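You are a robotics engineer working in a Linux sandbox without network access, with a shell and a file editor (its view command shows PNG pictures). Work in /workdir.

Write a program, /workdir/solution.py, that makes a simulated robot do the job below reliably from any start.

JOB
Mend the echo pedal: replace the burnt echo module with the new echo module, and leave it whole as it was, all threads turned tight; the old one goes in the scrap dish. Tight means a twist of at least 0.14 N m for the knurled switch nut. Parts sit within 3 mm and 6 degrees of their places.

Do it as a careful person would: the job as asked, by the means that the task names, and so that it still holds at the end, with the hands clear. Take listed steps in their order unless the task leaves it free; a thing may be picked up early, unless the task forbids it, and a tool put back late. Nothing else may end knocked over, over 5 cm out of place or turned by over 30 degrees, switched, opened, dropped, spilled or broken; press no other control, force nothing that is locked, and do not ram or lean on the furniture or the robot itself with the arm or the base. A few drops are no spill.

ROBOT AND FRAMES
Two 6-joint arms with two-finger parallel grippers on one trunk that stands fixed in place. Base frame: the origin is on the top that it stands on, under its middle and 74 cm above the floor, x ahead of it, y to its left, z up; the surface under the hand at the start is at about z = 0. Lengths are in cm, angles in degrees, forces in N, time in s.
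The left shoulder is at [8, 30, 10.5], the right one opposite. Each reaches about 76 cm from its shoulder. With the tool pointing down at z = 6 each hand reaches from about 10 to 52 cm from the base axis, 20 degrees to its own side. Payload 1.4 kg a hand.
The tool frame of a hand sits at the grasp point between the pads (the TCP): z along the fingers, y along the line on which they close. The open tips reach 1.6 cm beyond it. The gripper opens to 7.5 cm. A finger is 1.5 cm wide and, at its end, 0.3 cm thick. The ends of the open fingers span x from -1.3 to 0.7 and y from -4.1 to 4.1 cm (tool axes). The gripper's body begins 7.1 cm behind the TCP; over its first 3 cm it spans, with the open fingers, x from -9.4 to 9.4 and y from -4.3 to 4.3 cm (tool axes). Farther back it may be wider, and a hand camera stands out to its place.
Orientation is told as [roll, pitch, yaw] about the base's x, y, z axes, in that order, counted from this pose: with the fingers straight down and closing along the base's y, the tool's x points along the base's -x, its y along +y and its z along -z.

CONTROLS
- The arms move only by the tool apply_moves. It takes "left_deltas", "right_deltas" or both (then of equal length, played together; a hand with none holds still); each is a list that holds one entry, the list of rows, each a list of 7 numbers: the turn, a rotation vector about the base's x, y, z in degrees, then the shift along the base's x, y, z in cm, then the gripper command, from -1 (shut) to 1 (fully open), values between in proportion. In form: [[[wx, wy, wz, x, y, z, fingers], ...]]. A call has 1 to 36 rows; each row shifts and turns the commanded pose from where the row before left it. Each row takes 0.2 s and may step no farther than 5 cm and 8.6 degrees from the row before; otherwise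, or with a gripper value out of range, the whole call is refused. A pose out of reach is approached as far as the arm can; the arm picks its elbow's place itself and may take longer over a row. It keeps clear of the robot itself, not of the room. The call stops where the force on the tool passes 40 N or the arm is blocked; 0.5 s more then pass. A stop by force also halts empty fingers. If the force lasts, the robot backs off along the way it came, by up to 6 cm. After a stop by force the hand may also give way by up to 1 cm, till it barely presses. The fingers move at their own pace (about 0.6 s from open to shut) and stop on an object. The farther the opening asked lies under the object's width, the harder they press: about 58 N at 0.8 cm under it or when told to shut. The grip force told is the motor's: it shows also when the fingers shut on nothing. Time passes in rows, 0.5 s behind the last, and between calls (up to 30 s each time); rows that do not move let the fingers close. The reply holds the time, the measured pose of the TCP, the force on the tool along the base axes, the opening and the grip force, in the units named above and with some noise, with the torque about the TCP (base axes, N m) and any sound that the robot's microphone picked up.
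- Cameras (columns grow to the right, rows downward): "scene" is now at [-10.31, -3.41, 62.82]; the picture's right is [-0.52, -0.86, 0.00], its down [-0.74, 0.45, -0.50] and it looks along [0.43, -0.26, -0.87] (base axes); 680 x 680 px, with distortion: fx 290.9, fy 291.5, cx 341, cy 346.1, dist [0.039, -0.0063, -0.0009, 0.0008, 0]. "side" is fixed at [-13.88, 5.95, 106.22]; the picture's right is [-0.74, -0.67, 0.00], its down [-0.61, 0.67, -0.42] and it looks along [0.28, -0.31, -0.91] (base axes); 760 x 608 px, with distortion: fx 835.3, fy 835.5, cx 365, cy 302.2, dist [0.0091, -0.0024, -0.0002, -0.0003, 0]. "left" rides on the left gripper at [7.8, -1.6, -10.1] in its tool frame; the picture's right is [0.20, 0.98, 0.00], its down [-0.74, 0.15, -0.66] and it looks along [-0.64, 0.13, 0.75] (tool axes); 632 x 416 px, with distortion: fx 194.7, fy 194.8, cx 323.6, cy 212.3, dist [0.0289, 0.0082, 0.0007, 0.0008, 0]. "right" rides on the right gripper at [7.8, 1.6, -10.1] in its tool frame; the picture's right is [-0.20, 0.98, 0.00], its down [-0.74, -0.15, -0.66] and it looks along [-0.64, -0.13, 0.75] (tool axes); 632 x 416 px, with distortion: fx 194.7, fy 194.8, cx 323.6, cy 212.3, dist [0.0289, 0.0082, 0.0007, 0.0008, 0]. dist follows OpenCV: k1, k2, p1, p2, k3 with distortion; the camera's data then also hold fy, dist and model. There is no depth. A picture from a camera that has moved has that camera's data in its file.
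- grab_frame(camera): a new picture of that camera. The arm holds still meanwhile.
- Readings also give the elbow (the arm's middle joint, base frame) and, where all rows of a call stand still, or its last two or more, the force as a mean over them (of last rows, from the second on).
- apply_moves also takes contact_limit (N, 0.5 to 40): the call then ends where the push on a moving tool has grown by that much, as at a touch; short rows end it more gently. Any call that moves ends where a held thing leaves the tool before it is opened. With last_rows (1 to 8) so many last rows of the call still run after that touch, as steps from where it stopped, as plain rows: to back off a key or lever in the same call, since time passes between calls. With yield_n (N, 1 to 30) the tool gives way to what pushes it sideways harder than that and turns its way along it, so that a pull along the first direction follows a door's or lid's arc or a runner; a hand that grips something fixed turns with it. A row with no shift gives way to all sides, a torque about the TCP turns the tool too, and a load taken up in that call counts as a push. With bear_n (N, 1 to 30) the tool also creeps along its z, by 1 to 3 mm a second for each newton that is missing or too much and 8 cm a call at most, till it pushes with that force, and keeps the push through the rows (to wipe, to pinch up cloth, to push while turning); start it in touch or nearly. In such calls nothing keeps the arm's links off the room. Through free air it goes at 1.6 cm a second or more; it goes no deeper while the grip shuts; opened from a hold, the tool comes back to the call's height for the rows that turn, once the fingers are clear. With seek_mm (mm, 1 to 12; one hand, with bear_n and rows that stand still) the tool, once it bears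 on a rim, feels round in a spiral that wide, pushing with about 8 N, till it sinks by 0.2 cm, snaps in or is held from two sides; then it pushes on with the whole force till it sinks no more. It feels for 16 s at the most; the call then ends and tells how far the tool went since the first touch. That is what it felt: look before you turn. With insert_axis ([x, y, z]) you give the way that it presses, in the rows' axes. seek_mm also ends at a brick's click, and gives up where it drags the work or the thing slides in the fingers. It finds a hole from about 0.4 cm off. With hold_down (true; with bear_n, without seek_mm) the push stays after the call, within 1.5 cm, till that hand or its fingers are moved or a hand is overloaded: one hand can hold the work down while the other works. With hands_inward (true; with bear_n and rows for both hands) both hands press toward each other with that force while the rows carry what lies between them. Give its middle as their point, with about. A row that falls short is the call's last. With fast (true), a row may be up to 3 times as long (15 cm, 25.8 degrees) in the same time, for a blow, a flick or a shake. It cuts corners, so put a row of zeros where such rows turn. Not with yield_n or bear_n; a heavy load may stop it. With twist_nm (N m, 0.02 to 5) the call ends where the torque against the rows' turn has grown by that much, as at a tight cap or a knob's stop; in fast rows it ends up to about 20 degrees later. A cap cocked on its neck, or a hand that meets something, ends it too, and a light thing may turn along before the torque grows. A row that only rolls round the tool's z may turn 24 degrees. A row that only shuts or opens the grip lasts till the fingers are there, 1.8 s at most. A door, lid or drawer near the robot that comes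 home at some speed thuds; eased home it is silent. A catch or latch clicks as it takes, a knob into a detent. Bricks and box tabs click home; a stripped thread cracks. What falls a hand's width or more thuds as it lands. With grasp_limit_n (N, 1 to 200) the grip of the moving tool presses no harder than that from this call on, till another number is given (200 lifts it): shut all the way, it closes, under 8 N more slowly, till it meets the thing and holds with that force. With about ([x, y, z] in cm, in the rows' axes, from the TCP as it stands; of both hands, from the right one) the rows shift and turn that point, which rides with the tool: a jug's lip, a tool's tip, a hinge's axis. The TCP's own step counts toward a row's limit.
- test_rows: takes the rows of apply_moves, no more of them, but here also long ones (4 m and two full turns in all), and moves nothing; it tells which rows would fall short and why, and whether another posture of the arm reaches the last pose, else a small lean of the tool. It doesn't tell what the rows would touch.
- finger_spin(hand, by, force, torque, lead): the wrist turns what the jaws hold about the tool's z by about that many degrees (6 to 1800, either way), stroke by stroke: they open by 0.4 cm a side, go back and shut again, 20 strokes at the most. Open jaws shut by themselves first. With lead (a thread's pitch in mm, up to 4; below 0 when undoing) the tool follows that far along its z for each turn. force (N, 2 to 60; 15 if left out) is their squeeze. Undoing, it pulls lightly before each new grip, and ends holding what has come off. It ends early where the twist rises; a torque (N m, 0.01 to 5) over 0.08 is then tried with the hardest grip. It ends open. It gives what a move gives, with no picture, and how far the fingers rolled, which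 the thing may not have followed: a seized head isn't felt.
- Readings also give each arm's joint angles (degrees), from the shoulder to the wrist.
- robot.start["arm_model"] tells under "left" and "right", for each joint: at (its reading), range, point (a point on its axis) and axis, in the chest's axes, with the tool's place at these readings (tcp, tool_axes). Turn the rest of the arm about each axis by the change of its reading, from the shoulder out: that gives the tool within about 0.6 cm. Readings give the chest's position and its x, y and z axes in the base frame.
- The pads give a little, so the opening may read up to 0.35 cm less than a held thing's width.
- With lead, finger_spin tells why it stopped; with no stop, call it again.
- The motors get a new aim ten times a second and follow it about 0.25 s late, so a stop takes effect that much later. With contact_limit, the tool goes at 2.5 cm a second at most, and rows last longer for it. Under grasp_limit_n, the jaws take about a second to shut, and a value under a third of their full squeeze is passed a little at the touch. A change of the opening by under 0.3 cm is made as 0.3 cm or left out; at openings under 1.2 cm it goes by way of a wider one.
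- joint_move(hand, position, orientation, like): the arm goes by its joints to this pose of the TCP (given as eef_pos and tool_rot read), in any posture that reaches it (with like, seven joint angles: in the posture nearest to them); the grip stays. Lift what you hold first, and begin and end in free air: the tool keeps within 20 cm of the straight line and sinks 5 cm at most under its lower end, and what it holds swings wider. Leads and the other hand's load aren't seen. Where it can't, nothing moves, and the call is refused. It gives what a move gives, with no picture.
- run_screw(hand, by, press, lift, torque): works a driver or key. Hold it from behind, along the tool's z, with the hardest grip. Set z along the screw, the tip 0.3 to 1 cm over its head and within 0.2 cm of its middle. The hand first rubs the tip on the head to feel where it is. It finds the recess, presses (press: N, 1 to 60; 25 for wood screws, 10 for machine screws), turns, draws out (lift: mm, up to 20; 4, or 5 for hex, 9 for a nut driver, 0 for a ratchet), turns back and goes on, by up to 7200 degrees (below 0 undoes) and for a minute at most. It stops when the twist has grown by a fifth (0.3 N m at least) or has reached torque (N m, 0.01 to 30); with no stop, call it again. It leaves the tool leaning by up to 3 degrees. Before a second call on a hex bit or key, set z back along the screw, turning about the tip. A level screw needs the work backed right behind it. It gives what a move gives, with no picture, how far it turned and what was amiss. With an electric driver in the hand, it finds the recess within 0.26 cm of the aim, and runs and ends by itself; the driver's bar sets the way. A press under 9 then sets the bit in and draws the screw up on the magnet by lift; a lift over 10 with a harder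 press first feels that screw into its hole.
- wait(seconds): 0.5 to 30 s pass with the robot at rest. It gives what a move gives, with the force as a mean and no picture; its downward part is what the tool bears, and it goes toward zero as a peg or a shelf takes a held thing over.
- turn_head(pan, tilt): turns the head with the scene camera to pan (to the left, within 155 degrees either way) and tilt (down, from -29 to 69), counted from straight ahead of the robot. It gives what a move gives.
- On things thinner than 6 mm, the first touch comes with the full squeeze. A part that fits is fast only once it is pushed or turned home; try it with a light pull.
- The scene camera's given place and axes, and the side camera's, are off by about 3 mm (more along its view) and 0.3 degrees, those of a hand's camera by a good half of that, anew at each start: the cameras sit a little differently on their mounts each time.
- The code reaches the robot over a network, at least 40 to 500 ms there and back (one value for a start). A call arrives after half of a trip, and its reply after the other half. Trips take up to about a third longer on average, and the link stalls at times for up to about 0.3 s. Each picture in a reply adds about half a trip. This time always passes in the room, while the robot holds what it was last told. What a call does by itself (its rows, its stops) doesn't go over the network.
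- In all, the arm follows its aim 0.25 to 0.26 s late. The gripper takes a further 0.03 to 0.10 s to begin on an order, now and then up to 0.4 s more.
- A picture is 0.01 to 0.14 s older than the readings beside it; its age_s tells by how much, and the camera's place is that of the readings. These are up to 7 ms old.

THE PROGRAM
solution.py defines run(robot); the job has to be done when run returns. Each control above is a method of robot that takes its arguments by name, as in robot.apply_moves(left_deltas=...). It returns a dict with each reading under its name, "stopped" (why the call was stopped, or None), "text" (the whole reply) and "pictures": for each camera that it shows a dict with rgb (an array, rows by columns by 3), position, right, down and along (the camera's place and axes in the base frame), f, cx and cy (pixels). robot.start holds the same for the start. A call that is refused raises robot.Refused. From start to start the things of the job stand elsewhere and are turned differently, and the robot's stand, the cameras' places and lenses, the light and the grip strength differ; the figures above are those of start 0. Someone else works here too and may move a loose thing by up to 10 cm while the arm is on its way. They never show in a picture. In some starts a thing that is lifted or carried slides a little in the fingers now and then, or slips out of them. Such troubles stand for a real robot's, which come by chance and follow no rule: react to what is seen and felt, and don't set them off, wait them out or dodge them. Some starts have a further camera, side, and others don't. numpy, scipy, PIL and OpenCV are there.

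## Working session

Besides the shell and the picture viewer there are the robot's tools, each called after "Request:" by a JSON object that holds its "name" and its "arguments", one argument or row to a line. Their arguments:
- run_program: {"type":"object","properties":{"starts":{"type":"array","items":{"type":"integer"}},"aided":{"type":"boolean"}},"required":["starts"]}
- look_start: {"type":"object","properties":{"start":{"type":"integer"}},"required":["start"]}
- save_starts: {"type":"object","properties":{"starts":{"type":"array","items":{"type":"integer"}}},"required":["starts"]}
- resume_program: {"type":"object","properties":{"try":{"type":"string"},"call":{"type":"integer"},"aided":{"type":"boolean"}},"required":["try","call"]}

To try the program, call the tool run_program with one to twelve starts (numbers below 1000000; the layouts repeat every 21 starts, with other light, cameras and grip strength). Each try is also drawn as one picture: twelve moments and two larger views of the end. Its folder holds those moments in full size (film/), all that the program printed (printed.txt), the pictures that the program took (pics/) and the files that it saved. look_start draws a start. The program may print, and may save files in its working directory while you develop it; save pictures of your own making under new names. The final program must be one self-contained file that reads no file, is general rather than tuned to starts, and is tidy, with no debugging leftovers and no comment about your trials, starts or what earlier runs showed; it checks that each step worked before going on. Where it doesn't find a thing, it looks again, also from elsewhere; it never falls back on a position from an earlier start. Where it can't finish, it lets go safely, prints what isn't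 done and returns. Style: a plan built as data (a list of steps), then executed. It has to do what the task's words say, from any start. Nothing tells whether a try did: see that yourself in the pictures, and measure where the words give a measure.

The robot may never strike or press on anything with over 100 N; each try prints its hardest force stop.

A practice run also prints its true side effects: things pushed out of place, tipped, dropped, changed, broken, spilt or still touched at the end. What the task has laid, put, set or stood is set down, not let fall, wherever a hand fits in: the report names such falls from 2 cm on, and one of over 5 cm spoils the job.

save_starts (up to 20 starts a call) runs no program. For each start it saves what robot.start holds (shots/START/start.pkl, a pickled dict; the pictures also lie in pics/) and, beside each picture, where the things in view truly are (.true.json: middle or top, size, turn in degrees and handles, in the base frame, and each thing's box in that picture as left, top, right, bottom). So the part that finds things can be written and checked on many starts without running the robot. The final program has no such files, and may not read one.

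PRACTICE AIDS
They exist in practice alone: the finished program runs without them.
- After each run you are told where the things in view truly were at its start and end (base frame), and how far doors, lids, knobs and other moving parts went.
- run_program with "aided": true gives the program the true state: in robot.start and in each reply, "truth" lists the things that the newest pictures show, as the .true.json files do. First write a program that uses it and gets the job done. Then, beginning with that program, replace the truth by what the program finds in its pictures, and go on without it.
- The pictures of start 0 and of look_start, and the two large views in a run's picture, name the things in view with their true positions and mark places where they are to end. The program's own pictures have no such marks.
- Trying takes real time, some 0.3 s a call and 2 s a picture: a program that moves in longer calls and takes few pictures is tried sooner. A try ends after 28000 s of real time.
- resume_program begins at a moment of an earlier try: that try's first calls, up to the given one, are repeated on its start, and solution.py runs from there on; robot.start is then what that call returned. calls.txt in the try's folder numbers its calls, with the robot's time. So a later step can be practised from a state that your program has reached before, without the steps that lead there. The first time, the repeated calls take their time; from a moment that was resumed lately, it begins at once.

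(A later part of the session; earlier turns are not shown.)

```bash
cd /workdir; cat src/i_run.py src/f_bench.py
```

```text
from h_job import *

# ---------------------------------------------------------------- the plan

ATTEMPTS = 6
PLAN = [
    ("survey",),
    ("calibrate", "left"),
    ("calibrate", "right"),
    ("pull_off", "knob 3"),
    ("park", "knob 3"),
    ("pull_off", "knob 2"),
    ("park", "knob 2"),
    ("pull_off", "knob 1"),
    ("park", "knob 1"),
    ("unscrew", "nut"),
    ("park", "nut"),
    ("lift_off", "cover"),
    ("park", "cover"),
    ("pull_off", "burnt module"),
    ("discard", "burnt module"),
    ("plug_in", "new module", 0.25),
    ("fit", "cover", 0.3),
    ("screw_on", "nut", 0.9),
    ("plug_in", "knob 1", 0.45),
    ("plug_in", "knob 2", 0.45),
    ("plug_in", "knob 3", 0.45),
    ("withdraw",),
]


def tried(action, *arguments):
    """Runs an action and tells whether it worked."""
    try:
        action(*arguments)
    except Trouble as trouble:
        print(f"{action.__name__}: {trouble}")
        log("TROUBLE", action.__name__, trouble)  # dev
        return False
    return True


def recover(job, empty_hands):
    """Frees the hands, the one that holds the pedal last, and may set down what they carry."""
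    for hand in sorted(job.rig.hands, key=lambda hand: hand.duty == "hold"):
        tried(job.free, hand)
    for hand in job.rig.hands if empty_hands else ():
        tried(job.put_aside, hand)


def carry_out(job, action, *arguments):
    for attempt in range(ATTEMPTS):
        if tried(getattr(job, action), *arguments):
            return True
        recover(job, attempt % 2 == 1)
    return False


def run(robot):
    job = Job(robot)
    for index, step in enumerate(PLAN):
        if not carry_out(job, *step):
            tried(job.withdraw)
            print("Not done:", "; ".join(" ".join(left[:2]) for left in PLAN[index:]))
            return
    print("The pedal is mended and the burnt module is in the scrap dish.")
from e_rig import *

# ---------------------------------------------------------------- the bench: looking, finding and free room

CELL, GRID_CORNER = 0.25, np.array([1.0, -62.0])
GRID = stack(*np.meshgrid(np.arange(180), np.arange(496), indexing="ij")) * CELL + GRID_CORNER
CLUTTER_HEIGHT = 5.0
LOOSE_SPREAD = spread_of(0.5, 0.5, 0.02, 0.3, 0.3, 8.0)
GRIP_SPREAD = spread_of(0.1, 0.03, 0.03, 0.5, 1.0, 1.0)
LEEWAYS = dict(pedal=((0.02, 0.02, 0.1), (0.3, 0.3, 2.0), (1.5, 1.5, 8.0)),
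               loose=((0.02, 0.02, 0, 0, 0, 0.5), (1.0, 1.0, 0, 0, 0, 10.0)),
               held=((0.03, 0.03, 0.02, 0.3, 0.3, 0.3), (0.25, 0.25, 0.25, 5.0, 5.0, 3.0)))
FAIR_MATCH, GOOD_MATCH = 0.48, 0.74
SEAT_SPREAD = spread_of(0.04, 0.04, 0.3, 0.3, 0.3, 0.3)
FIXED_CAMERA_SPREAD = spread_of(1.0, 1.0, 0.5, 0.5, 0.5, 6.0)


def cells(points):
    index = np.round((points[..., :2] - GRID_CORNER) / CELL).astype(int)
    return tuple(np.moveaxis(np.clip(index, 0, np.array(GRID.shape[:2]) - 1), -1, 0))


def distances(mask):
    """For each cell, the distance (cm) to the nearest one of the mask."""
    return np.minimum(cv2.distanceTransform((~mask).astype(np.uint8), cv2.DIST_L2, 5), 400) * CELL


class Sight:
    """A picture, with the arms as they stood in it."""

    def __init__(self, rig, name, picture=None):
        self.view = View(picture or rig.call("grab_frame", camera=name)["pictures"][name])
        self.hand = next((hand for hand in rig.hands if hand.side == name), None)
        others = [hand for hand in rig.hands if hand is not self.hand]
        self.arms = Balls(np.vstack([hand.link.beads(hand.tool, hand.width) for hand in others]))
        if self.hand:
            self.hand.arrive(self.view.told @ inv(self.hand.told_mount))
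            self.hand.fit_mount(self.view)
            self.fingers = [(solid, inv(self.hand.mount), 0.12) for solid in gripper(self.hand.width)]

    @property
    def camera(self):
        return self.hand.tool @ self.hand.mount if self.hand else self.view.told


class Bench:
    def __init__(self, rig):
        self.rig, self.belief, self.parts = rig, rig.belief, make_parts()
        self.pedal, self.leaflet = Pedal(self.parts), Leaflet()
        self.spares, self.scrap = Dish("spares dish", (-0.37, 0.55, 0.22)), Dish("scrap dish", (0.37, 0.29, 0.2))
        self.fixtures = blocks_of([Prism(circle(5.5), 0, 4), Prism(circle(3.6), 0, 14)])
        for hand in rig.hands:
            foot = hand.link.base[:2]
            self.fixtures += blocks_of([Prism(circle(4.2, foot), 0, 8), Prism(rounded(7.4, 20.5, at=foot), 0, 1.5)])
        self.attended = None
        self.chart([])

    # what stands where

    def frame_of(self, thing):
        if thing is self.pedal:
            return None if thing.frame is None else flat(*np.insert(self.belief.mean[PEDAL], 2, 0))
        if thing.hand:
            return thing.hand.tool @ thing.frame
        if thing.seated and self.pedal.frame is not None:
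            return raised(self.frame_of(self.pedal) @ thing.seat, thing.lift)
        return None if thing.seated else thing.frame

    def obstacles(self, without=()):
        """The frame and the blocks of each thing that stands on the table."""
        things = [self.leaflet, self.spares, self.scrap, self.pedal]
        things += [part for part in self.parts.values() if not part.hand]
        known = [(self.frame_of(thing), thing.blocks) for thing in things if thing not in without]
        return [(np.eye(4), self.fixtures)] + [entry for entry in known if entry[0] is not None]

    def room(self, beads, without=()):
        """Each sphere's distance, up to 4 cm, from the table and all that is on it."""
        points, radii = beads[..., :3].reshape(-1, 3), beads[..., 3].ravel()
        over_clutter = np.hypot(self.from_clutter[cells(points)], np.maximum(points[:, 2] - CLUTTER_HEIGHT, 0))
        room = np.minimum(np.minimum(points[:, 2], over_clutter) - radii, 4.0)
        for frame, blocks in self.obstacles(without):
            local, corners = carry(inv(frame), points), np.vstack([block.corners for block in blocks])
            outside = np.maximum(corners.min(0) - local, local - corners.max(0)).max(1)
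            near = np.flatnonzero(outside - radii < room)
            for block in blocks if len(near) else ():
                room[near] = np.minimum(room[near], block.distance(local[near]) - radii[near])
        return room.reshape(beads.shape[:-1])

    def support(self, frame):
        """The height of what a part at this place stands on."""
        return DISH_FLOOR if self.spares.holds(frame) or self.scrap.holds(frame) else 0.0

    # looking

    def blockers(self, sight, thing=None, grow=0.0):
        """What may hide a thing in a sight."""
        back, own = inv(sight.camera), [thing]
        own += [part for part in self.parts.values() if part.seated and thing is self.pedal]
        found = [(sight.arms, back, 0.3 + grow)]
        found += [(block, back @ frame, grow) for frame, blocks in self.obstacles(own) for block in blocks]
        for held in [part for part in self.parts.values() if part.hand and part is not thing]:
            found += [(block, back @ self.frame_of(held), 0.1) for block in held.blocks]
        return found + (sight.fingers if sight.hand else [])

    def survey_map(self, sight, height, thing=None, grow=0.0):
        """The table's cells as a sight shows them at a height: tints against the wood's, and which are seen."""
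        points = carry(inv(sight.camera), stack(*np.moveaxis(GRID, -1, 0), height))
        pixels = sight.view.project(points)
        coarse = points[::2, ::2]
        seen = unhidden(coarse.reshape(-1, 3), self.blockers(sight, thing, grow)).reshape(coarse.shape[:2])
        seen = seen.repeat(2, 0).repeat(2, 1) & sight.view.inside(pixels) & (points[..., 2] > 0.4 * norm(points, -1))
        tints = sight.view.tints(pixels)[..., :2]
        wood = seen & (norm(tints - WOOD, -1) < 0.25) & (GRID[..., 0] < 30)
        return tints - (np.median(tints[wood], 0) if wood.sum() > 200 else WOOD), seen

    def chart(self, sights):
        """Maps what fixed cameras show of bare table and of other people's things."""
        self.wood, known = np.zeros((2,) + GRID.shape[:2], bool)
        for sight in sights:
            tints, seen = self.survey_map(sight, 0.0, grow=0.8)
            self.wood |= seen & (norm(cv2.GaussianBlur(tints, (0, 0), 1.0), -1) < 0.13)
            known |= seen
        clutter = cv2.morphologyEx((known & ~self.wood).astype(np.uint8), cv2.MORPH_OPEN, np.ones((7, 7), np.uint8))
        self.from_clutter = distances(clutter.astype(bool) & (GRID[..., 0] > 12))

    def spot(self, sight, thing):
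        """Looks all over a sight for a thing, by its colour and then by its edges; tells if it was found."""
        tints, seen = self.survey_map(sight, 0.8 * thing.size[2], thing)
        mask = (seen & (norm(tints - thing.tint[:2], -1) < thing.tint[2])).astype(np.uint8)
        count, labels = cv2.connectedComponents(cv2.morphologyEx(mask, cv2.MORPH_CLOSE, np.ones((3, 3), np.uint8)))
        shares = np.bincount(labels.ravel(), minlength=count)[1:] * CELL ** 2 / thing.size[:2].prod()
        back, blockers, fits = inv(sight.camera), self.blockers(sight, thing), []
        spread = FIXED_CAMERA_SPREAD + (spread_of(0, 0, 0.5, 2, 2, 0) if sight.hand else 0)
        for label in [k + 1 for k in np.argsort(np.abs(np.log(shares)))[:4] if 0.3 < shares[k] < 3.5]:
            (x, y), (length, width), yaw = cv2.minAreaRect(GRID[labels == label].astype(np.float32))
            step = 90 if np.ptp(thing.size[:2]) < 3 else 180
            yaw += 90 * (width > length)
            for yaw in [yaw] if thing.round else np.arange(yaw, yaw + thing.period, step):
                frame = flat(x, y, self.support(flat(x, y)) if isinstance(thing, Part) else 0, yaw)
                fits.append(search(sight.view, thing.shape, back @ frame, 0.7 + 0.12 * thing.size[0],
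                                   0 if thing.round else 20, spread, blockers, 2))
        top = stack(*np.meshgrid(*[np.linspace(-0.4, 0.4, 7)] * 2), 0).reshape(-1, 3) * thing.size
        fits = [fit for fit in fits if fit.match > 0.65 and self.in_view(fit, thing) > 0.55
                and mask[cells(carry(sight.camera @ fit.frame, top))].mean() > 0.3
                and not self.taken(sight.camera @ fit.frame, thing)]
        log("spot", thing.name, [(f.match, f.seen, (sight.camera @ f.frame)[:3, 3]) for f in fits])  # dev
        if fits:
            frame = sight.camera @ max(fits, key=lambda fit: fit.match * fit.seen).frame
            heading = 0.0 if self.pedal.frame is None else yaw_of(self.pedal.frame) - yaw_of(frame)
            self.put(thing, frame @ flat(yaw=180 * (thing.period == 180 and abs(wrap(heading)) > 90)))
        return bool(fits)

    def taken(self, frame, thing):
        """Tells whether another thing of about its size is known to stand where a thing seems to be."""
        others = [self.frame_of(other) for other in [self.pedal, *self.parts.values()]
                  if other is not thing and not other.hand and not other.seated
                  and 0.4 < other.size[0] / thing.size[0] < 2.5]
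        return any(other is not None and norm(other[:2, 3] - frame[:2, 3]) < 1.6 for other in others)

    def spot_leaflet(self, sight):
        self.leaflet.frame = None
        back, blockers = inv(sight.camera), self.blockers(sight, self.leaflet)
        fits = [search(sight.view, self.leaflet.shape, back @ flat(42, y, 0, -90), (6, 8), 20,
                       FIXED_CAMERA_SPREAD, blockers) for y in range(-40, 41, 10)]
        fit = max(fits, key=lambda fit: fit.match * np.sqrt(fit.seen))
        log("leaflet", fit.match, fit.seen, (sight.camera @ fit.frame)[:3, 3])  # dev
        if fit.match > 0.55:
            self.put(self.leaflet, sight.camera @ fit.frame)
        return fit.match > 0.55

    @staticmethod
    def in_view(fit, thing):
        return fit.seen / max(visible_edges(thing.shape, fit.frame)[2].sum(), 1)

    def put(self, thing, frame):
        thing.frame = flat(*frame[:2, 3], self.support(frame) if isinstance(thing, Part) else 0, yaw_of(frame))
        if thing is self.pedal:
            self.belief.mean[PEDAL] = *frame[:2, 3], yaw_of(frame)
            self.belief.recast(PEDAL, 0, spread_of(0.6, 0.6, 2.0))

    def slopes_of(self, thing):
        """How a thing's frame steps, in its own axes, with each entry of the belief."""
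        frame, slopes = self.frame_of(thing), np.zeros((6, STATES))
        if thing is self.pedal or thing.seated:
            slopes[:2, PEDAL] = np.c_[frame[:2, :2].T, [0, 0 if thing is self.pedal else np.radians(thing.seat[0, 3])]]
            slopes[5, PEDAL] = 0, 0, 1
            return slopes
        slopes[:, PART] = np.eye(6)
        return slopes + thing.hand.slopes(frame) if thing.hand else slopes

    def attend(self, part, spread):
        """Makes a loose part the one whose place the belief holds."""
        self.attended = part
        self.belief.recast(PART, 0, spread)

    def see(self, sight, thing):
        """Seeks the pedal or the attended part in a hand's picture, ever farther from where it is expected, and
        learns from that where it and the hands are; tells whether it was found."""
        frame, slots = self.frame_of(thing), PEDAL if thing is self.pedal else PART
        slopes = self.slopes_of(thing) - sight.hand.slopes(frame)
        expected, blockers, best, merit = inv(sight.camera) @ frame, self.blockers(sight, thing), None, FAIR_MATCH
        for level, sigmas in enumerate(LEEWAYS["pedal" if thing is self.pedal else "held" if thing.hand else "loose"]):
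            cov = self.belief.cov.copy()
            cov[slots, slots] += spread_of(*sigmas)
            spread = slopes @ cov @ slopes.T + FLOOR_SPREAD
            fit = locate(sight.view, thing.shape, expected, spread, blockers, not thing.round)
            step = own_gap(fit.frame, expected)
            surprise = step @ np.linalg.solve(spread, step)
            log("measure", sight.hand.side, thing.name, fit.match, int(fit.seen), surprise, step, np.sqrt(np.diag(spread)))  # dev
            trace(sight, thing, fit, blockers)  # dev
            if fit.match - 0.07 * level > merit and fit.seen > 5 * thing.size[0] and surprise < 45:
                best, merit = (cov, spread, step, fit.information / 3), fit.match - 0.07 * level
            if merit > GOOD_MATCH:
                break
        if best:
            self.belief.cov = best[0]
            self.belief.learn(slopes, *best[1:])
            if self.attended:
                self.attended.frame = self.attended.frame @ nudge(np.eye(4), self.belief.mean[PART])
            self.belief.mean[PART] = 0
            if thing.pointed:
                thing.frame = thing.frame @ flat(yaw=self.askew(sight, thing))
        return bool(best)

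    def askew(self, sight, part):
        """By how much a part's pointer is turned from where it is thought to point."""
        return pointer_yaw(sight.view, inv(sight.camera) @ self.frame_of(part)) if part.pointed else 0.0

    def gauge(self, sight, part):
        """Measures how high a part stands on its seat; tells whether it is there."""
        seat = inv(sight.camera) @ self.frame_of(self.pedal) @ part.seat
        fit = max((fit_edges(sight.view, part.shape, seat @ flat(z=lift), SEAT_SPREAD, self.blockers(sight, part),
                             (3, 2, 2)) for lift in np.arange(0, part.entry, 0.25)), key=lambda fit: fit.match)
        log("gauge", part.name, fit.match, fit.seen, own_gap(fit.frame, seat), "was", part.lift)  # dev
        trace(sight, part, fit, self.blockers(sight, part))  # dev
        if fit.match > FAIR_MATCH:
            self.reseat(part, True, max(own_gap(fit.frame, seat)[2], 0.0))
        return fit.match > FAIR_MATCH

    # changes

    def attach(self, part, hand, grasp):
        """Notes that the fingers have shut on a part, which centres it and lays it along the pads."""
        frame = self.frame_of(part)
        axes = np.kron(np.eye(2), turn((0, 0, yaw_of(grasp) - 180)))
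        kept = axes @ np.diag([1, 0, 1, 0, 1, len(part.spans) > 4]) @ axes.T
        self.belief.recast(PART, kept @ (self.slopes_of(part) - hand.slopes(frame)), axes @ GRIP_SPREAD @ axes.T)
        part.frame = inv(grasp) @ nudge(np.eye(4), kept @ own_gap(inv(hand.tool) @ frame, inv(grasp)))
        part.hand, hand.part, self.attended = hand, part, part
        self.reseat(part, False)

    def detach(self, part, seated=False):
        self.put(part, self.frame_of(part))
        part.hand.part, part.hand, self.attended = None, None, None
        self.reseat(part, seated)

    def lose(self, thing):
        """Notes that a thing's place is no longer known."""
        if thing.hand:
            self.detach(thing)
        elif thing.seated:
            self.reseat(thing, False)
        thing.frame, self.attended = None, None if thing is self.attended else self.attended

    def reseat(self, part, seated, lift=0.0):
        part.seated, part.lift, part.fitted = seated, lift, part.fitted and seated
        self.pedal.assemble()
```

```bash
cd /workdir; cat src/g_plan.py src/d_things.py
```

```text
from f_bench import *

# ---------------------------------------------------------------- choosing poses and ways

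IMPOSSIBLE = 30.0
HOLD_FORCE, PUSH_FORCES = 23, (27, 32, 36)
PAD = 0.6
TIP_CORNERS = np.array([(x, y, TIP) for x in (0.7, -0.46) for y in (0.27, -0.27)])
CHANCE = np.random.default_rng(0)


def crowding(margin, scale):
    """A cost that fades as a margin grows, and is forbidding below zero."""
    return np.where(margin > 0, np.exp(-np.maximum(margin, 0) / scale), IMPOSSIBLE - 3 * margin / scale)


def minimise(cost, low, high, count=600, rounds=6):
    """The best of random tries within bounds, drawn ever closer round the good ones; and its cost."""
    low, high = np.array(low, float), np.array(high, float)
    tries = CHANCE.uniform(low, high, (2 * count, len(low)))
    costs = cost(*tries.T)
    for k in range(rounds):
        best = np.argsort(costs)[:max(count // (8 << k), 4)]
        fresh = tries[CHANCE.choice(best, count // 2)]
        fresh = np.clip(fresh + CHANCE.normal(0, 0.1 * 0.65 ** k, fresh.shape) * (high - low), low, high)
        tries, costs = np.vstack([tries[best], fresh]), np.r_[costs[best], cost(*fresh.T)]
    return tries[np.argmin(costs)], costs.min()


def grasp_of(part, yaw, pitch, along=0.0):
    """The tool's pose in a part's axes, and the width that it shuts on."""
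    choice = np.round(np.asarray(yaw) / 360 * len(part.spans)).astype(int) % len(part.spans)
    tool = pose(rotation=turn(stack(0, pitch, 0)) @ DOWN) @ pose((0, 0, PAD - TIP))
    height = part.pinch - carry(tool, TIP_CORNERS)[..., 2].min(-1)
    return flat(along, 0, height, choice * 360 / len(part.spans)) @ tool, part.spans[choice]


def fingertip_on(x, y, z, lean_x, lean_y, spin):
    """The pose at which the shut fingers touch a level surface at a point."""
    tool = tool_at(stack(0, 0, 0, lean_x, lean_y, spin))
    corners = carry(tool, TIP_CORNERS)
    middle = corners.mean(-2)
    return flat(x - middle[..., 0], y - middle[..., 1], z - corners[..., 2].min(-1)) @ tool


def opening_for(part, span):
    return np.minimum(span + (1.7 if part.wide else 0.9), 7.5)


class Planner:
    def __init__(self, bench):
        self.bench, self.rig, self.pedal = bench, bench.rig, bench.pedal

    def strain(self, hand, tools, width, without=()):
        """A cost for the nearness of joint stops and of things at each of the poses."""
        room = self.bench.room(hand.link.beads(tools, width), without)
        slim, bulky = room[..., :SLIM_BEADS], room[..., SLIM_BEADS:]
        return (2 * crowding(hand.link.freedom(hand.aim(tools)) - 4, 6) + 2 * crowding(bulky.min(-1) - 0.5, 0.7)
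                + crowding(slim.min(-1), 0.05) + 0.3 * np.exp(-slim.clip(0) / 0.15).sum(-1))

    def best_hand(self, cost, low, high, count=200, rounds=4):
        """The hand and the numbers that suit a cost best; no hand if nothing does."""
        options = [(*minimise(lambda *a: cost(hand, *a), low, high, count, rounds), hand) for hand in self.rig.hands]
        choice, value, hand = min(options, key=lambda option: option[1])
        log("best", hand.side, choice, value)  # dev
        return (hand if value < IMPOSSIBLE else None), choice

    def grasp_strain(self, hand, part, frames, yaw, pitch, along):
        grasp, span = grasp_of(part, yaw, pitch, along)
        cost = (pitch / 22) ** 2 + (along / 4) ** 2
        for frame in frames:
            cost = cost + self.strain(hand, frame @ grasp, opening_for(part, span), [part])
            cost = cost + crowding(hand.link.freedom(hand.aim(raised(frame @ grasp, 3 + part.clear))) - 4, 4)
        return cost

    def grasp(self, part, frames):
        """The hand, grasp and span that suit a part at all of these frames, or None."""
        limits = np.array([180, 35, max(part.size[0] / 2 - 4.5, 0)])
        hand, choice = self.best_hand(lambda hand, *a: self.grasp_strain(hand, part, frames, *a), -limits, limits)
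        return hand and (hand, *grasp_of(part, *choice))

    def hold_strain(self, holder, tools, width, x, y, lean_x, lean_y, spin):
        """The same cost for a hand that holds the pedal down while the other passes through tools."""
        top = COVER_Z if self.bench.parts["cover"].seated else BOARD_Z
        hold = self.bench.frame_of(self.pedal) @ fingertip_on(x, y, top, lean_x, lean_y, spin)
        worker = self.rig.other(holder)
        aim = holder.aim(hold)
        lead = holder.link.lead_for(aim, HOLD_FORCE)
        body = holder.link.hull(hold, 0.0)[:, 6:]
        commands = np.concatenate([holder.link.hull(tool, 0.0)[:, 6:] for tool in (aim, lead)], 1)
        apart = np.min([np.minimum(bead_gap(body, worker.link.hull(tool, width)) - 0.8,
                                   bead_gap(commands, worker.link.hull(worker.aim(tool), width)))
                        for tool in tools], 0)
        freedom = np.minimum(holder.link.freedom(lead), holder.link.freedom(holder.aim(raised(hold, 4))))
        return (self.strain(holder, raised(hold, 0.45), 0.3) + 4 * crowding(apart, 0.8) + 2 * crowding(freedom - 4, 5)
                + (np.hypot(lean_x, lean_y) / 35) ** 4 + (y / 2) ** 4), hold

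    def pair(self, cost, low, high):
        """The worker and the numbers that suit a cost of both hands best."""
        low, high = [*low, -7.1, -1.9, -45, -45, -180], [*high, 7.1, 1.9, 45, 45, 180]
        for count in (600, 2000):
            hand, choice = self.best_hand(lambda *a: cost(*a)[0], low, high, count, 8)
            if hand:
                return hand, choice[:-5], inv(self.bench.frame_of(self.pedal)) @ cost(hand, *choice[:, None])[1][0]
        raise Trouble("no way to bring both hands to the pedal")

    def pull(self, part):
        """The worker, its grasp and span, and the other hand's pose on the pedal, for pulling a part off."""
        frame, at = self.bench.frame_of(part), part.seat[0, 3]

        def cost(hand, yaw, pitch, x, y, *lean):
            grasp, span = grasp_of(part, yaw, pitch)
            tools = [raised(frame @ grasp, height) for height in (0, 4)]
            strain, hold = self.hold_strain(self.rig.other(hand), tools, opening_for(part, span), x, y, *lean)
            lever = np.max([(8 - at) / (8 - x), (8 + at) / (8 + x), 2.8 / (2.8 - np.abs(y))], 0)
            return strain + self.grasp_strain(hand, part, [frame], yaw, pitch, 0.0) + 1.2 * lever ** 2, hold

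        hand, choice, hold = self.pair(cost, (-180, -35), (180, 35))
        return hand, *grasp_of(part, *choice), hold

    def screwing(self, nut):
        """The worker, the least and most yaw of its strokes in the nut's seat, and the other hand's pose."""
        frame = self.bench.frame_of(self.pedal) @ nut.seat

        def cost(hand, middle, sweep, *holding):
            grasps = [grasp_of(nut, middle + share * sweep, 0 * middle) for share in np.linspace(-0.5, 0.5, 5)]
            tools, width = [frame @ grasp for grasp, _ in grasps], opening_for(nut, nut.spans[0])
            lifted = [raised(tool, 3.5) for tool in tools]
            strain, hold = self.hold_strain(self.rig.other(hand), tools + lifted, width, *holding)
            rolls = [hand.link.posture(tool)["q"][:, 5] for tool in (tools[0], tools[-1])]
            strain += np.max([self.strain(hand, raised(tool, 0.3), width, [nut]) for tool in tools], 0)
            return strain + IMPOSSIBLE * (np.abs(np.abs(rolls[1] - rolls[0]) - sweep) > 30) + 500 / sweep, hold

        hand, (middle, sweep), hold = self.pair(cost, (-180, 60), (180, 160))
        return hand, middle - sweep / 2, middle + sweep / 2, hold

    def pushing(self, part):
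        """The hand, and its pose in the pedal's axes, for pushing on the top of a seated part."""
        def push(*lean):
            return fingertip_on(part.seat[0, 3], 0, part.seat[2, 3] + part.size[2], *lean)

        def cost(hand, *lean):
            tools = self.bench.frame_of(self.pedal) @ push(*lean)
            aims = hand.aim(raised(tools, 4)), hand.link.lead_for(hand.aim(tools), PUSH_FORCES[1])
            return (self.strain(hand, raised(tools, 0.1), 0.3, [part]) + (np.hypot(*lean[:2]) / 12) ** 2
                    + sum(crowding(hand.link.freedom(aim) - 4, 4) for aim in aims))

        hand, lean = self.best_hand(cost, (-35, -35, -180), (35, 35, 180))
        if hand is None:
            raise Trouble(f"no hand can push on the {part.name}")
        return hand, push(*lean)

    def viewpoint(self, hand, thing, width, liking):
        """A pose from which a hand's camera sees a thing from near by. liking: a further cost of the tool's
        poses and the camera's places in the thing's axes."""
        frame = self.bench.frame_of(thing)
        corners = carry(frame, stack(*np.meshgrid([-3, -1, 1, 3], [-3, 3], [1, 9])).reshape(-1, 3) * thing.size / 6)
        fingers = [(solid, inv(hand.mount), 0.3) for solid in gripper(width)]

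        def cost(*numbers):
            tools = flat(*frame[:2, 3]) @ tool_at(stack(*numbers))
            points = carry(inv(tools @ hand.mount), corners)
            seen = unhidden(points.reshape(-1, 3), fingers).reshape(points.shape[:2])
            seen &= np.all(np.abs(points[..., :2]) < points[..., 2:] * [1.35, 0.9], -1)
            return (8 * (1 - seen.mean(1)) + norm(points, -1).mean(1) / 4 + self.strain(hand, raised(tools, -1), width)
                    + liking(tools, (inv(frame) @ tools @ hand.mount)[:, :3, 3]))

        choice, value = minimise(cost, (-22, -22, 4, -40, -40, -180), (22, 22, 14, 40, 40, 180), 500, 8)
        log("viewpoint", hand.side, choice, value)  # dev
        if value > IMPOSSIBLE:
            raise Trouble(f"the {hand.side} hand cannot get a view of the {thing.name}")
        return flat(*frame[:2, 3]) @ tool_at(choice)

    def overlook(self, hand, thing, roll):
        """A view from well above, with the wrist near a roll."""
        def liking(tools, eyes):
            room = self.bench.room(hand.link.beads(tools, 4.5)).min(-1)
            turned = stack(hand.link.posture(tools)["q"][:, 5] - roll, tilt_of(tools @ pose(rotation=DOWN))) / 20
            aside = norm(tools[:, :2, 3] - self.bench.frame_of(thing)[:2, 3], 1)
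            return dot(turned, turned) + aside / 5 + crowding(room - 3.0, 0.3)

        return self.viewpoint(hand, thing, 4.5, liking)

    def free_room(self, part):
        """For each cell, the distance to the nearest place that is not known to be bare table."""
        points = stack(*np.moveaxis(GRID[::2, ::2], -1, 0), 0.5, 0)
        taken = self.bench.room(points, [part]) < 0.25
        wood = cv2.morphologyEx(self.bench.wood.astype(np.uint8), cv2.MORPH_CLOSE, np.ones((5, 5), np.uint8))
        return distances(taken.repeat(2, 0).repeat(2, 1) | (wood == 0))

    def place(self, hand, part, low, high, liking):
        """Where to set a held part down: liking gives the frames and own costs for x, y and yaw."""
        def cost(*numbers):
            frames, own = liking(*numbers)
            tools, width = frames @ inv(part.frame), opening_for(part, hand.width)
            lifted = crowding(hand.link.freedom(hand.aim(raised(tools, 4))) - 4, 4)
            return own + self.strain(hand, raised(tools, 0.1), width) + lifted

        choice, value = minimise(cost, low, high)
        log("place", part.name, choice, value)  # dev
        return liking(*choice[:, None])[0][0] if value < IMPOSSIBLE else None

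    def parking(self, hand, part, next_place):
        """A bare spot for a held part, near where it goes next."""
        free, reach = self.free_room(part), 1.0 if part.wide else 1.7
        tool_yaw = hand.link.coordinates(hand.tool)[5] - yaw_of(self.bench.frame_of(part))

        def liking(x, y, yaw):
            frames = flat(x, y, 0, yaw - tool_yaw)
            room = free[cells(carry(frames, part.beads[:, :3]))].min(-1) - 0.4
            own = 3 * crowding(room - reach, 0.8) + norm(frames[:, :2, 3] - next_place[:2, 3], 1) / 8
            return frames, own + (wrap(yaw - tool_yaw - yaw_of(next_place), part.period or 1) / 90) ** 2

        return self.place(hand, part, (7, -55, -180), (38, 55, 180), liking)

    def in_dish(self, hand, part, dish):
        def liking(x, y, yaw):
            return dish.frame @ flat(x, y, DISH_FLOOR, yaw), (x / 2) ** 2 + (y / 1.5) ** 2

        return self.place(hand, part, (-2.2, -1.2, -180), (2.2, 1.2, 180), liking)

    def route(self, hand, goal, width):
        """Corners of a way through free air to a goal."""
        start, end = hand.link.coordinates(hand.tool), hand.link.coordinates(goal)
        other = self.rig.other(hand).beads()[10:]
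        scale = np.array([1, 1, 1, 0.15, 0.15, 0.12])
        steps = int(np.clip(norm((end - start) * scale) / 2.5, 5, 22))

        def corners(height, x, y, share):
            first, last = (stack(*point[:2], np.maximum(point[2], height), *point[3:]) for point in (start, end))
            middle = (first + last) / 2 + stack(x, y, 0, *np.outer(end[3:] - start[3:], share))
            return np.stack(np.broadcast_arrays(start, first, middle, last, end), 1)

        def margins(points):
            tools = tool_at(points)
            beads = hand.beads(tools, width)
            return np.stack([self.bench.room(beads).min(-1), bead_gap(beads[..., 10:, :], other) / 2,
                             hand.link.freedom(hand.aim(tools)) / 4], -1)

        at_ends = margins(np.array([start, end]))

        def cost(*numbers):
            way = corners(*numbers)
            points = np.concatenate([np.linspace(way[:, k], way[:, k + 1], count + 1, axis=1)[:, 1:]
                                     for k, count in enumerate((2, steps, steps, 2))], 1)
            wanted = np.minimum(*(margin + 0.15 * norm((points - point) * scale, -1)[..., None] - 0.15
                                  for margin, point in zip(at_ends, (start, end))))
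            short = (np.minimum(wanted, 1.3) - margins(points)).max((1, 2)).clip(0)
            length = norm(np.diff(way, axis=1) * scale, -1).sum(1)
            return 40 * short + length / 30 + way[:, 2, 2] * (0.3 if hand.part else 0.02), short

        heights = np.arange(min(start[2], end[2]), 18.5, 1.0)
        numbers = stack(heights, 0, 0, 0)
        costs, short = cost(*numbers.T)
        choice = numbers[np.argmin(costs)]
        if short[np.argmin(costs)] > 0.1:
            detour, value = minimise(lambda *a: cost(*a)[0], (heights[0], -18, -18, -0.5), (18, 18, 18, 0.5), 60, 4)
            choice = detour if value < costs.min() else choice
        short = cost(*choice[:, None])[1][0]
        log("route", hand.side, choice, short)  # dev
        return tool_at(corners(*choice[:, None])[0, 1:]) if short < 0.6 else None
from c_vis import *

# ---------------------------------------------------------------- the things of the job

KNOB_X, SOCKET_X, SWITCH_X = (-6.21, -3.01, 0.2), 3.1, 6.3
BOARD_Z, COVER_Z, DISH_FLOOR = 1.2, 3.7, 0.4
WOOD = np.array([0.16, -0.36])


def posts():
    """The shafts and the switch's neck, which stand out of the cover."""
    return ([Prism(circle(0.29, (x, 0)), 3.54, 4.71, (0.4, 0, 0.2)) for x in KNOB_X]
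            + [Prism(circle(0.57, (SWITCH_X, 0)), 3.46, 4.48, (0.2, 0, 0.3)),
               Prism(circle(0.44, (SWITCH_X, 0)), 4.48, 5.28, (0.4, 0, 0.3))])


def board():
    """The base plate with its circuit board."""
    pieces = [Prism(rounded(15.8, 5.55), 0, 0.72, (0.4, 0, 0), 0.25),
              Prism(rounded(15.04, 4.81), 0.72, BOARD_Z, (0.7, 0, 0), 0.25),
              Prism(rounded(1.72, 1.72, at=(SWITCH_X, 0)), BOARD_Z, 3.46, (0.7, 1, 1)),
              Prism(rounded(2.68, 3.85, at=(SOCKET_X, 0)), BOARD_Z, 1.74, (0.4, 0.7, 0))]
    for x in KNOB_X:
        pieces += [Prism(circle(0.77, (x, 0)), BOARD_Z, 3.54, (1, 0, 0)),
                   Prism(circle(0.31, (x + 1.21, 1.65)), BOARD_Z, 2.21, (0.3, 0, 0.5))]
        pieces += [Mark([(x + side, -2.1, 1.43), (x + side, -1.3, 1.43)]) for side in (-0.71, 0.71)]
    return pieces


def cover_shape(x, z):
    holes = [loop(circle(0.385, (x + at, 0)), z + 3.1, 0.5) for at in KNOB_X]
    holes.append(loop(circle(0.653, (x + SWITCH_X, 0)), z + 3.1, 0.5))
    return [Prism(rounded(16, 5.81, 0.45, (x, 0)), z, z + 3.1, (1, 0 if z else 0.7, 0.7), 0.25)] + holes


def knob_shape(x, z):
    return [Prism(circle(0.84, (x, 0)), z, z + 1.5)]


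def pointer_yaw(view, frame):
    """By how much a knob's dark pointer is turned from the y axis of its frame (camera axes); 0 if unseen."""
    def light(yaws, asides, radii):
        points = stack(*np.meshgrid(asides, radii, indexing="ij"), 1.59).reshape(-1, 3)
        pixels = view.project(carry(frame @ flat(yaw=yaws), points))
        return view.tints(pixels)[..., 2].reshape(len(yaws), len(asides), len(radii))

    yaws, asides, radii = np.arange(-180.0, 180.0, 2), np.linspace(-0.2, 0.2, 21), np.linspace(0.1, 0.62, 12)
    bands = light(yaws, [-0.18, 0, 0.18], radii[3:])
    dark = np.median(bands[:, [0, 2]].min(1) - bands[:, 1], 1)
    yaw = yaws[np.argmax(dark)]
    for _ in range(3):
        band = np.exp(light([yaw], asides, radii)[0])
        weights = np.maximum(0.25 * band.min(0) + 0.75 * band[[0, -1]].min(0) - band, 0) + 1e-9
        middles = np.r_[asides @ weights / weights.sum(0), 0]
        yaw -= np.degrees(np.linalg.lstsq(np.vstack([stack(1, radii), [0.6, 0]]), middles, rcond=None)[0][1])
    log("pointer", dark.max(), yaws[np.argmax(dark)], yaw - yaws[np.argmax(dark)])  # dev
    return float(wrap(yaw)) if dark.max() > 0.25 else 0.0


def nut_shape(x, z):
    return [Prism(circle(1.04, (x, 0)), z, z + 0.9, (0.6, 0.3, 0.3)), loop(circle(0.62, (x, 0)), z + 0.9, 0.6)]


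def module_shape(x, z):
    return [Prism(rounded(2.2, 3.4, at=(x, 0)), z, z + 1.8, (1, 0.3, 0.7))]


def dish_shape(x, z):
    return [Prism(rounded(11, 9, at=(x, 0)), z, z + 1.4, (1, 0.7, 1), 0.3)]


def leaflet_shape(x, z):
    corners = [(-21, -9.65, 0), (21, -9.65, 0), (21, 5.5, 26.5), (-21, 5.5, 26.5), (-21, -9.65, 0)]
    return [Mark(np.array(corners) + [x, 0, z], pitch=0.5)]


def blocks_of(shape):
    return [piece.block() for piece in shape if isinstance(piece, Prism)]


class Thing:
    """Something on the table. Its frame has its origin under its middle; tint is its colour against the
    table's, with the leeway for it; it looks the same after a turn by period."""

    def __init__(self, name, build, size, tint=None, period=180):
        self.name, self.shape, self.size = name, build(0, 0), np.array(size, float)
        self.tint, self.period, self.round = tint, period, size[0] == size[1]
        self.blocks = blocks_of(self.shape)
        self.frame, self.seated, self.hand, self.pointed = None, False, None, False


class Dish(Thing):
    def __init__(self, name, tint):
        super().__init__(name, dish_shape, (11, 9, 1.4), tint)
        walls = [rounded(11, 0.4, at=(0, 4.3 * side)) for side in (1, -1)]
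        walls += [rounded(0.4, 9, at=(5.3 * side, 0)) for side in (1, -1)]
        self.blocks = blocks_of([Prism(wall, 0, 1.4) for wall in walls] + [Prism(rounded(11, 9), 0, DISH_FLOOR)])

    def holds(self, frame, margin=0.0):
        if frame is None or self.frame is None:
            return False
        return bool(np.all(np.abs(carry(inv(self.frame), frame[:3, 3])[:2]) < self.size[:2] / 2 - margin))


class Leaflet(Thing):
    def __init__(self):
        super().__init__("leaflet", leaflet_shape, (42, 19.3, 26.5))
        self.blocks = [Block(pose((0, -0.9, 12.25), turn((-29.8, 0, 0))), (21.0, 2.0, 15.3))]


class Part(Thing):
    """A part of the pedal. It is seated, held (its frame is then in the tool's axes) or lies loose.
    seat: its x and z in the pedal; clear: the lift that takes it off its seat; pinch: the height of the
    fingertips over its foot; spans: its widths for the evenly spaced turns of the hand that take it."""

    def __init__(self, name, build, size, tint, period, seat, clear, pinch, spans):
        super().__init__(name, build, size, tint, period)
        self.build, self.seat = build, flat(seat[0], 0, seat[1])
        self.clear, self.entry, self.pinch, self.spans = clear, min(clear, 1.85), pinch, np.array(spans)
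        self.wide, self.pointed = size[0] > 4, build is knob_shape
        self.seated, self.lift, self.fitted, self.home = True, 0.0, False, False
        x, y = (np.linspace(-1, 1, 1 + int(np.ceil(s / 1.6))) * (s / 2 - 0.4) for s in self.size[:2])
        self.beads = stack(*np.meshgrid(x, y, [0.4, self.size[2] - 0.4]), 0.4).reshape(-1, 4)


class Pedal(Thing):
    """The base with the parts that are seated on it."""

    def __init__(self, parts):
        super().__init__("pedal", cover_shape, (16, 5.8, COVER_Z), period=360)
        self.parts, self.posts, self.board = parts, posts(), board()
        self.assemble()

    def assemble(self):
        shut = self.parts["cover"].seated
        self.tint = self.parts["cover"].tint if shut else (-0.65, 0.08, 0.42)
        self.shape = self.posts + (self.board[:1] if shut else self.board)
        self.blocks = blocks_of(self.shape)
        self.shape = self.posts if shut else self.shape
        for part in self.parts.values():
            if part.seated and not (shut and part.seat[2, 3] == BOARD_Z):
                self.shape = self.shape + part.build(part.seat[0, 3], part.seat[2, 3] + part.lift)


def make_parts():
    parts = [Part(f"knob {k + 1}", knob_shape, (1.7, 1.7, 1.55), (-0.18, 0.21, 0.13), 360, (x, 3.8), 0.95, 0.3,
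                  [1.7] * 360) for k, x in enumerate(KNOB_X)]
    parts.append(Part("nut", nut_shape, (2.15, 2.15, 0.9), (-0.16, 0.33, 0.2), 0, (SWITCH_X, COVER_Z), 1.6, 0.22,
                      [2.15] * 360))
    parts.append(Part("cover", cover_shape, (16, 5.8, 3.1), (-0.73, 0.35, 0.38), 360, (0, 0.6), 4.7, 1.3,
                      [5.8] * 2))
    for name, tint in (("burnt module", (0.15, 0.1, 0.16)), ("new module", (0.35, -0.15, 0.3))):
        parts.append(Part(name, module_shape, (2.2, 3.4, 1.8), tint, 180, (SOCKET_X, BOARD_Z), 0.6, 0.92,
                          [3.4, 2.2] * 2))
    parts[-1].seated = False
    return {part.name: part for part in parts}
```

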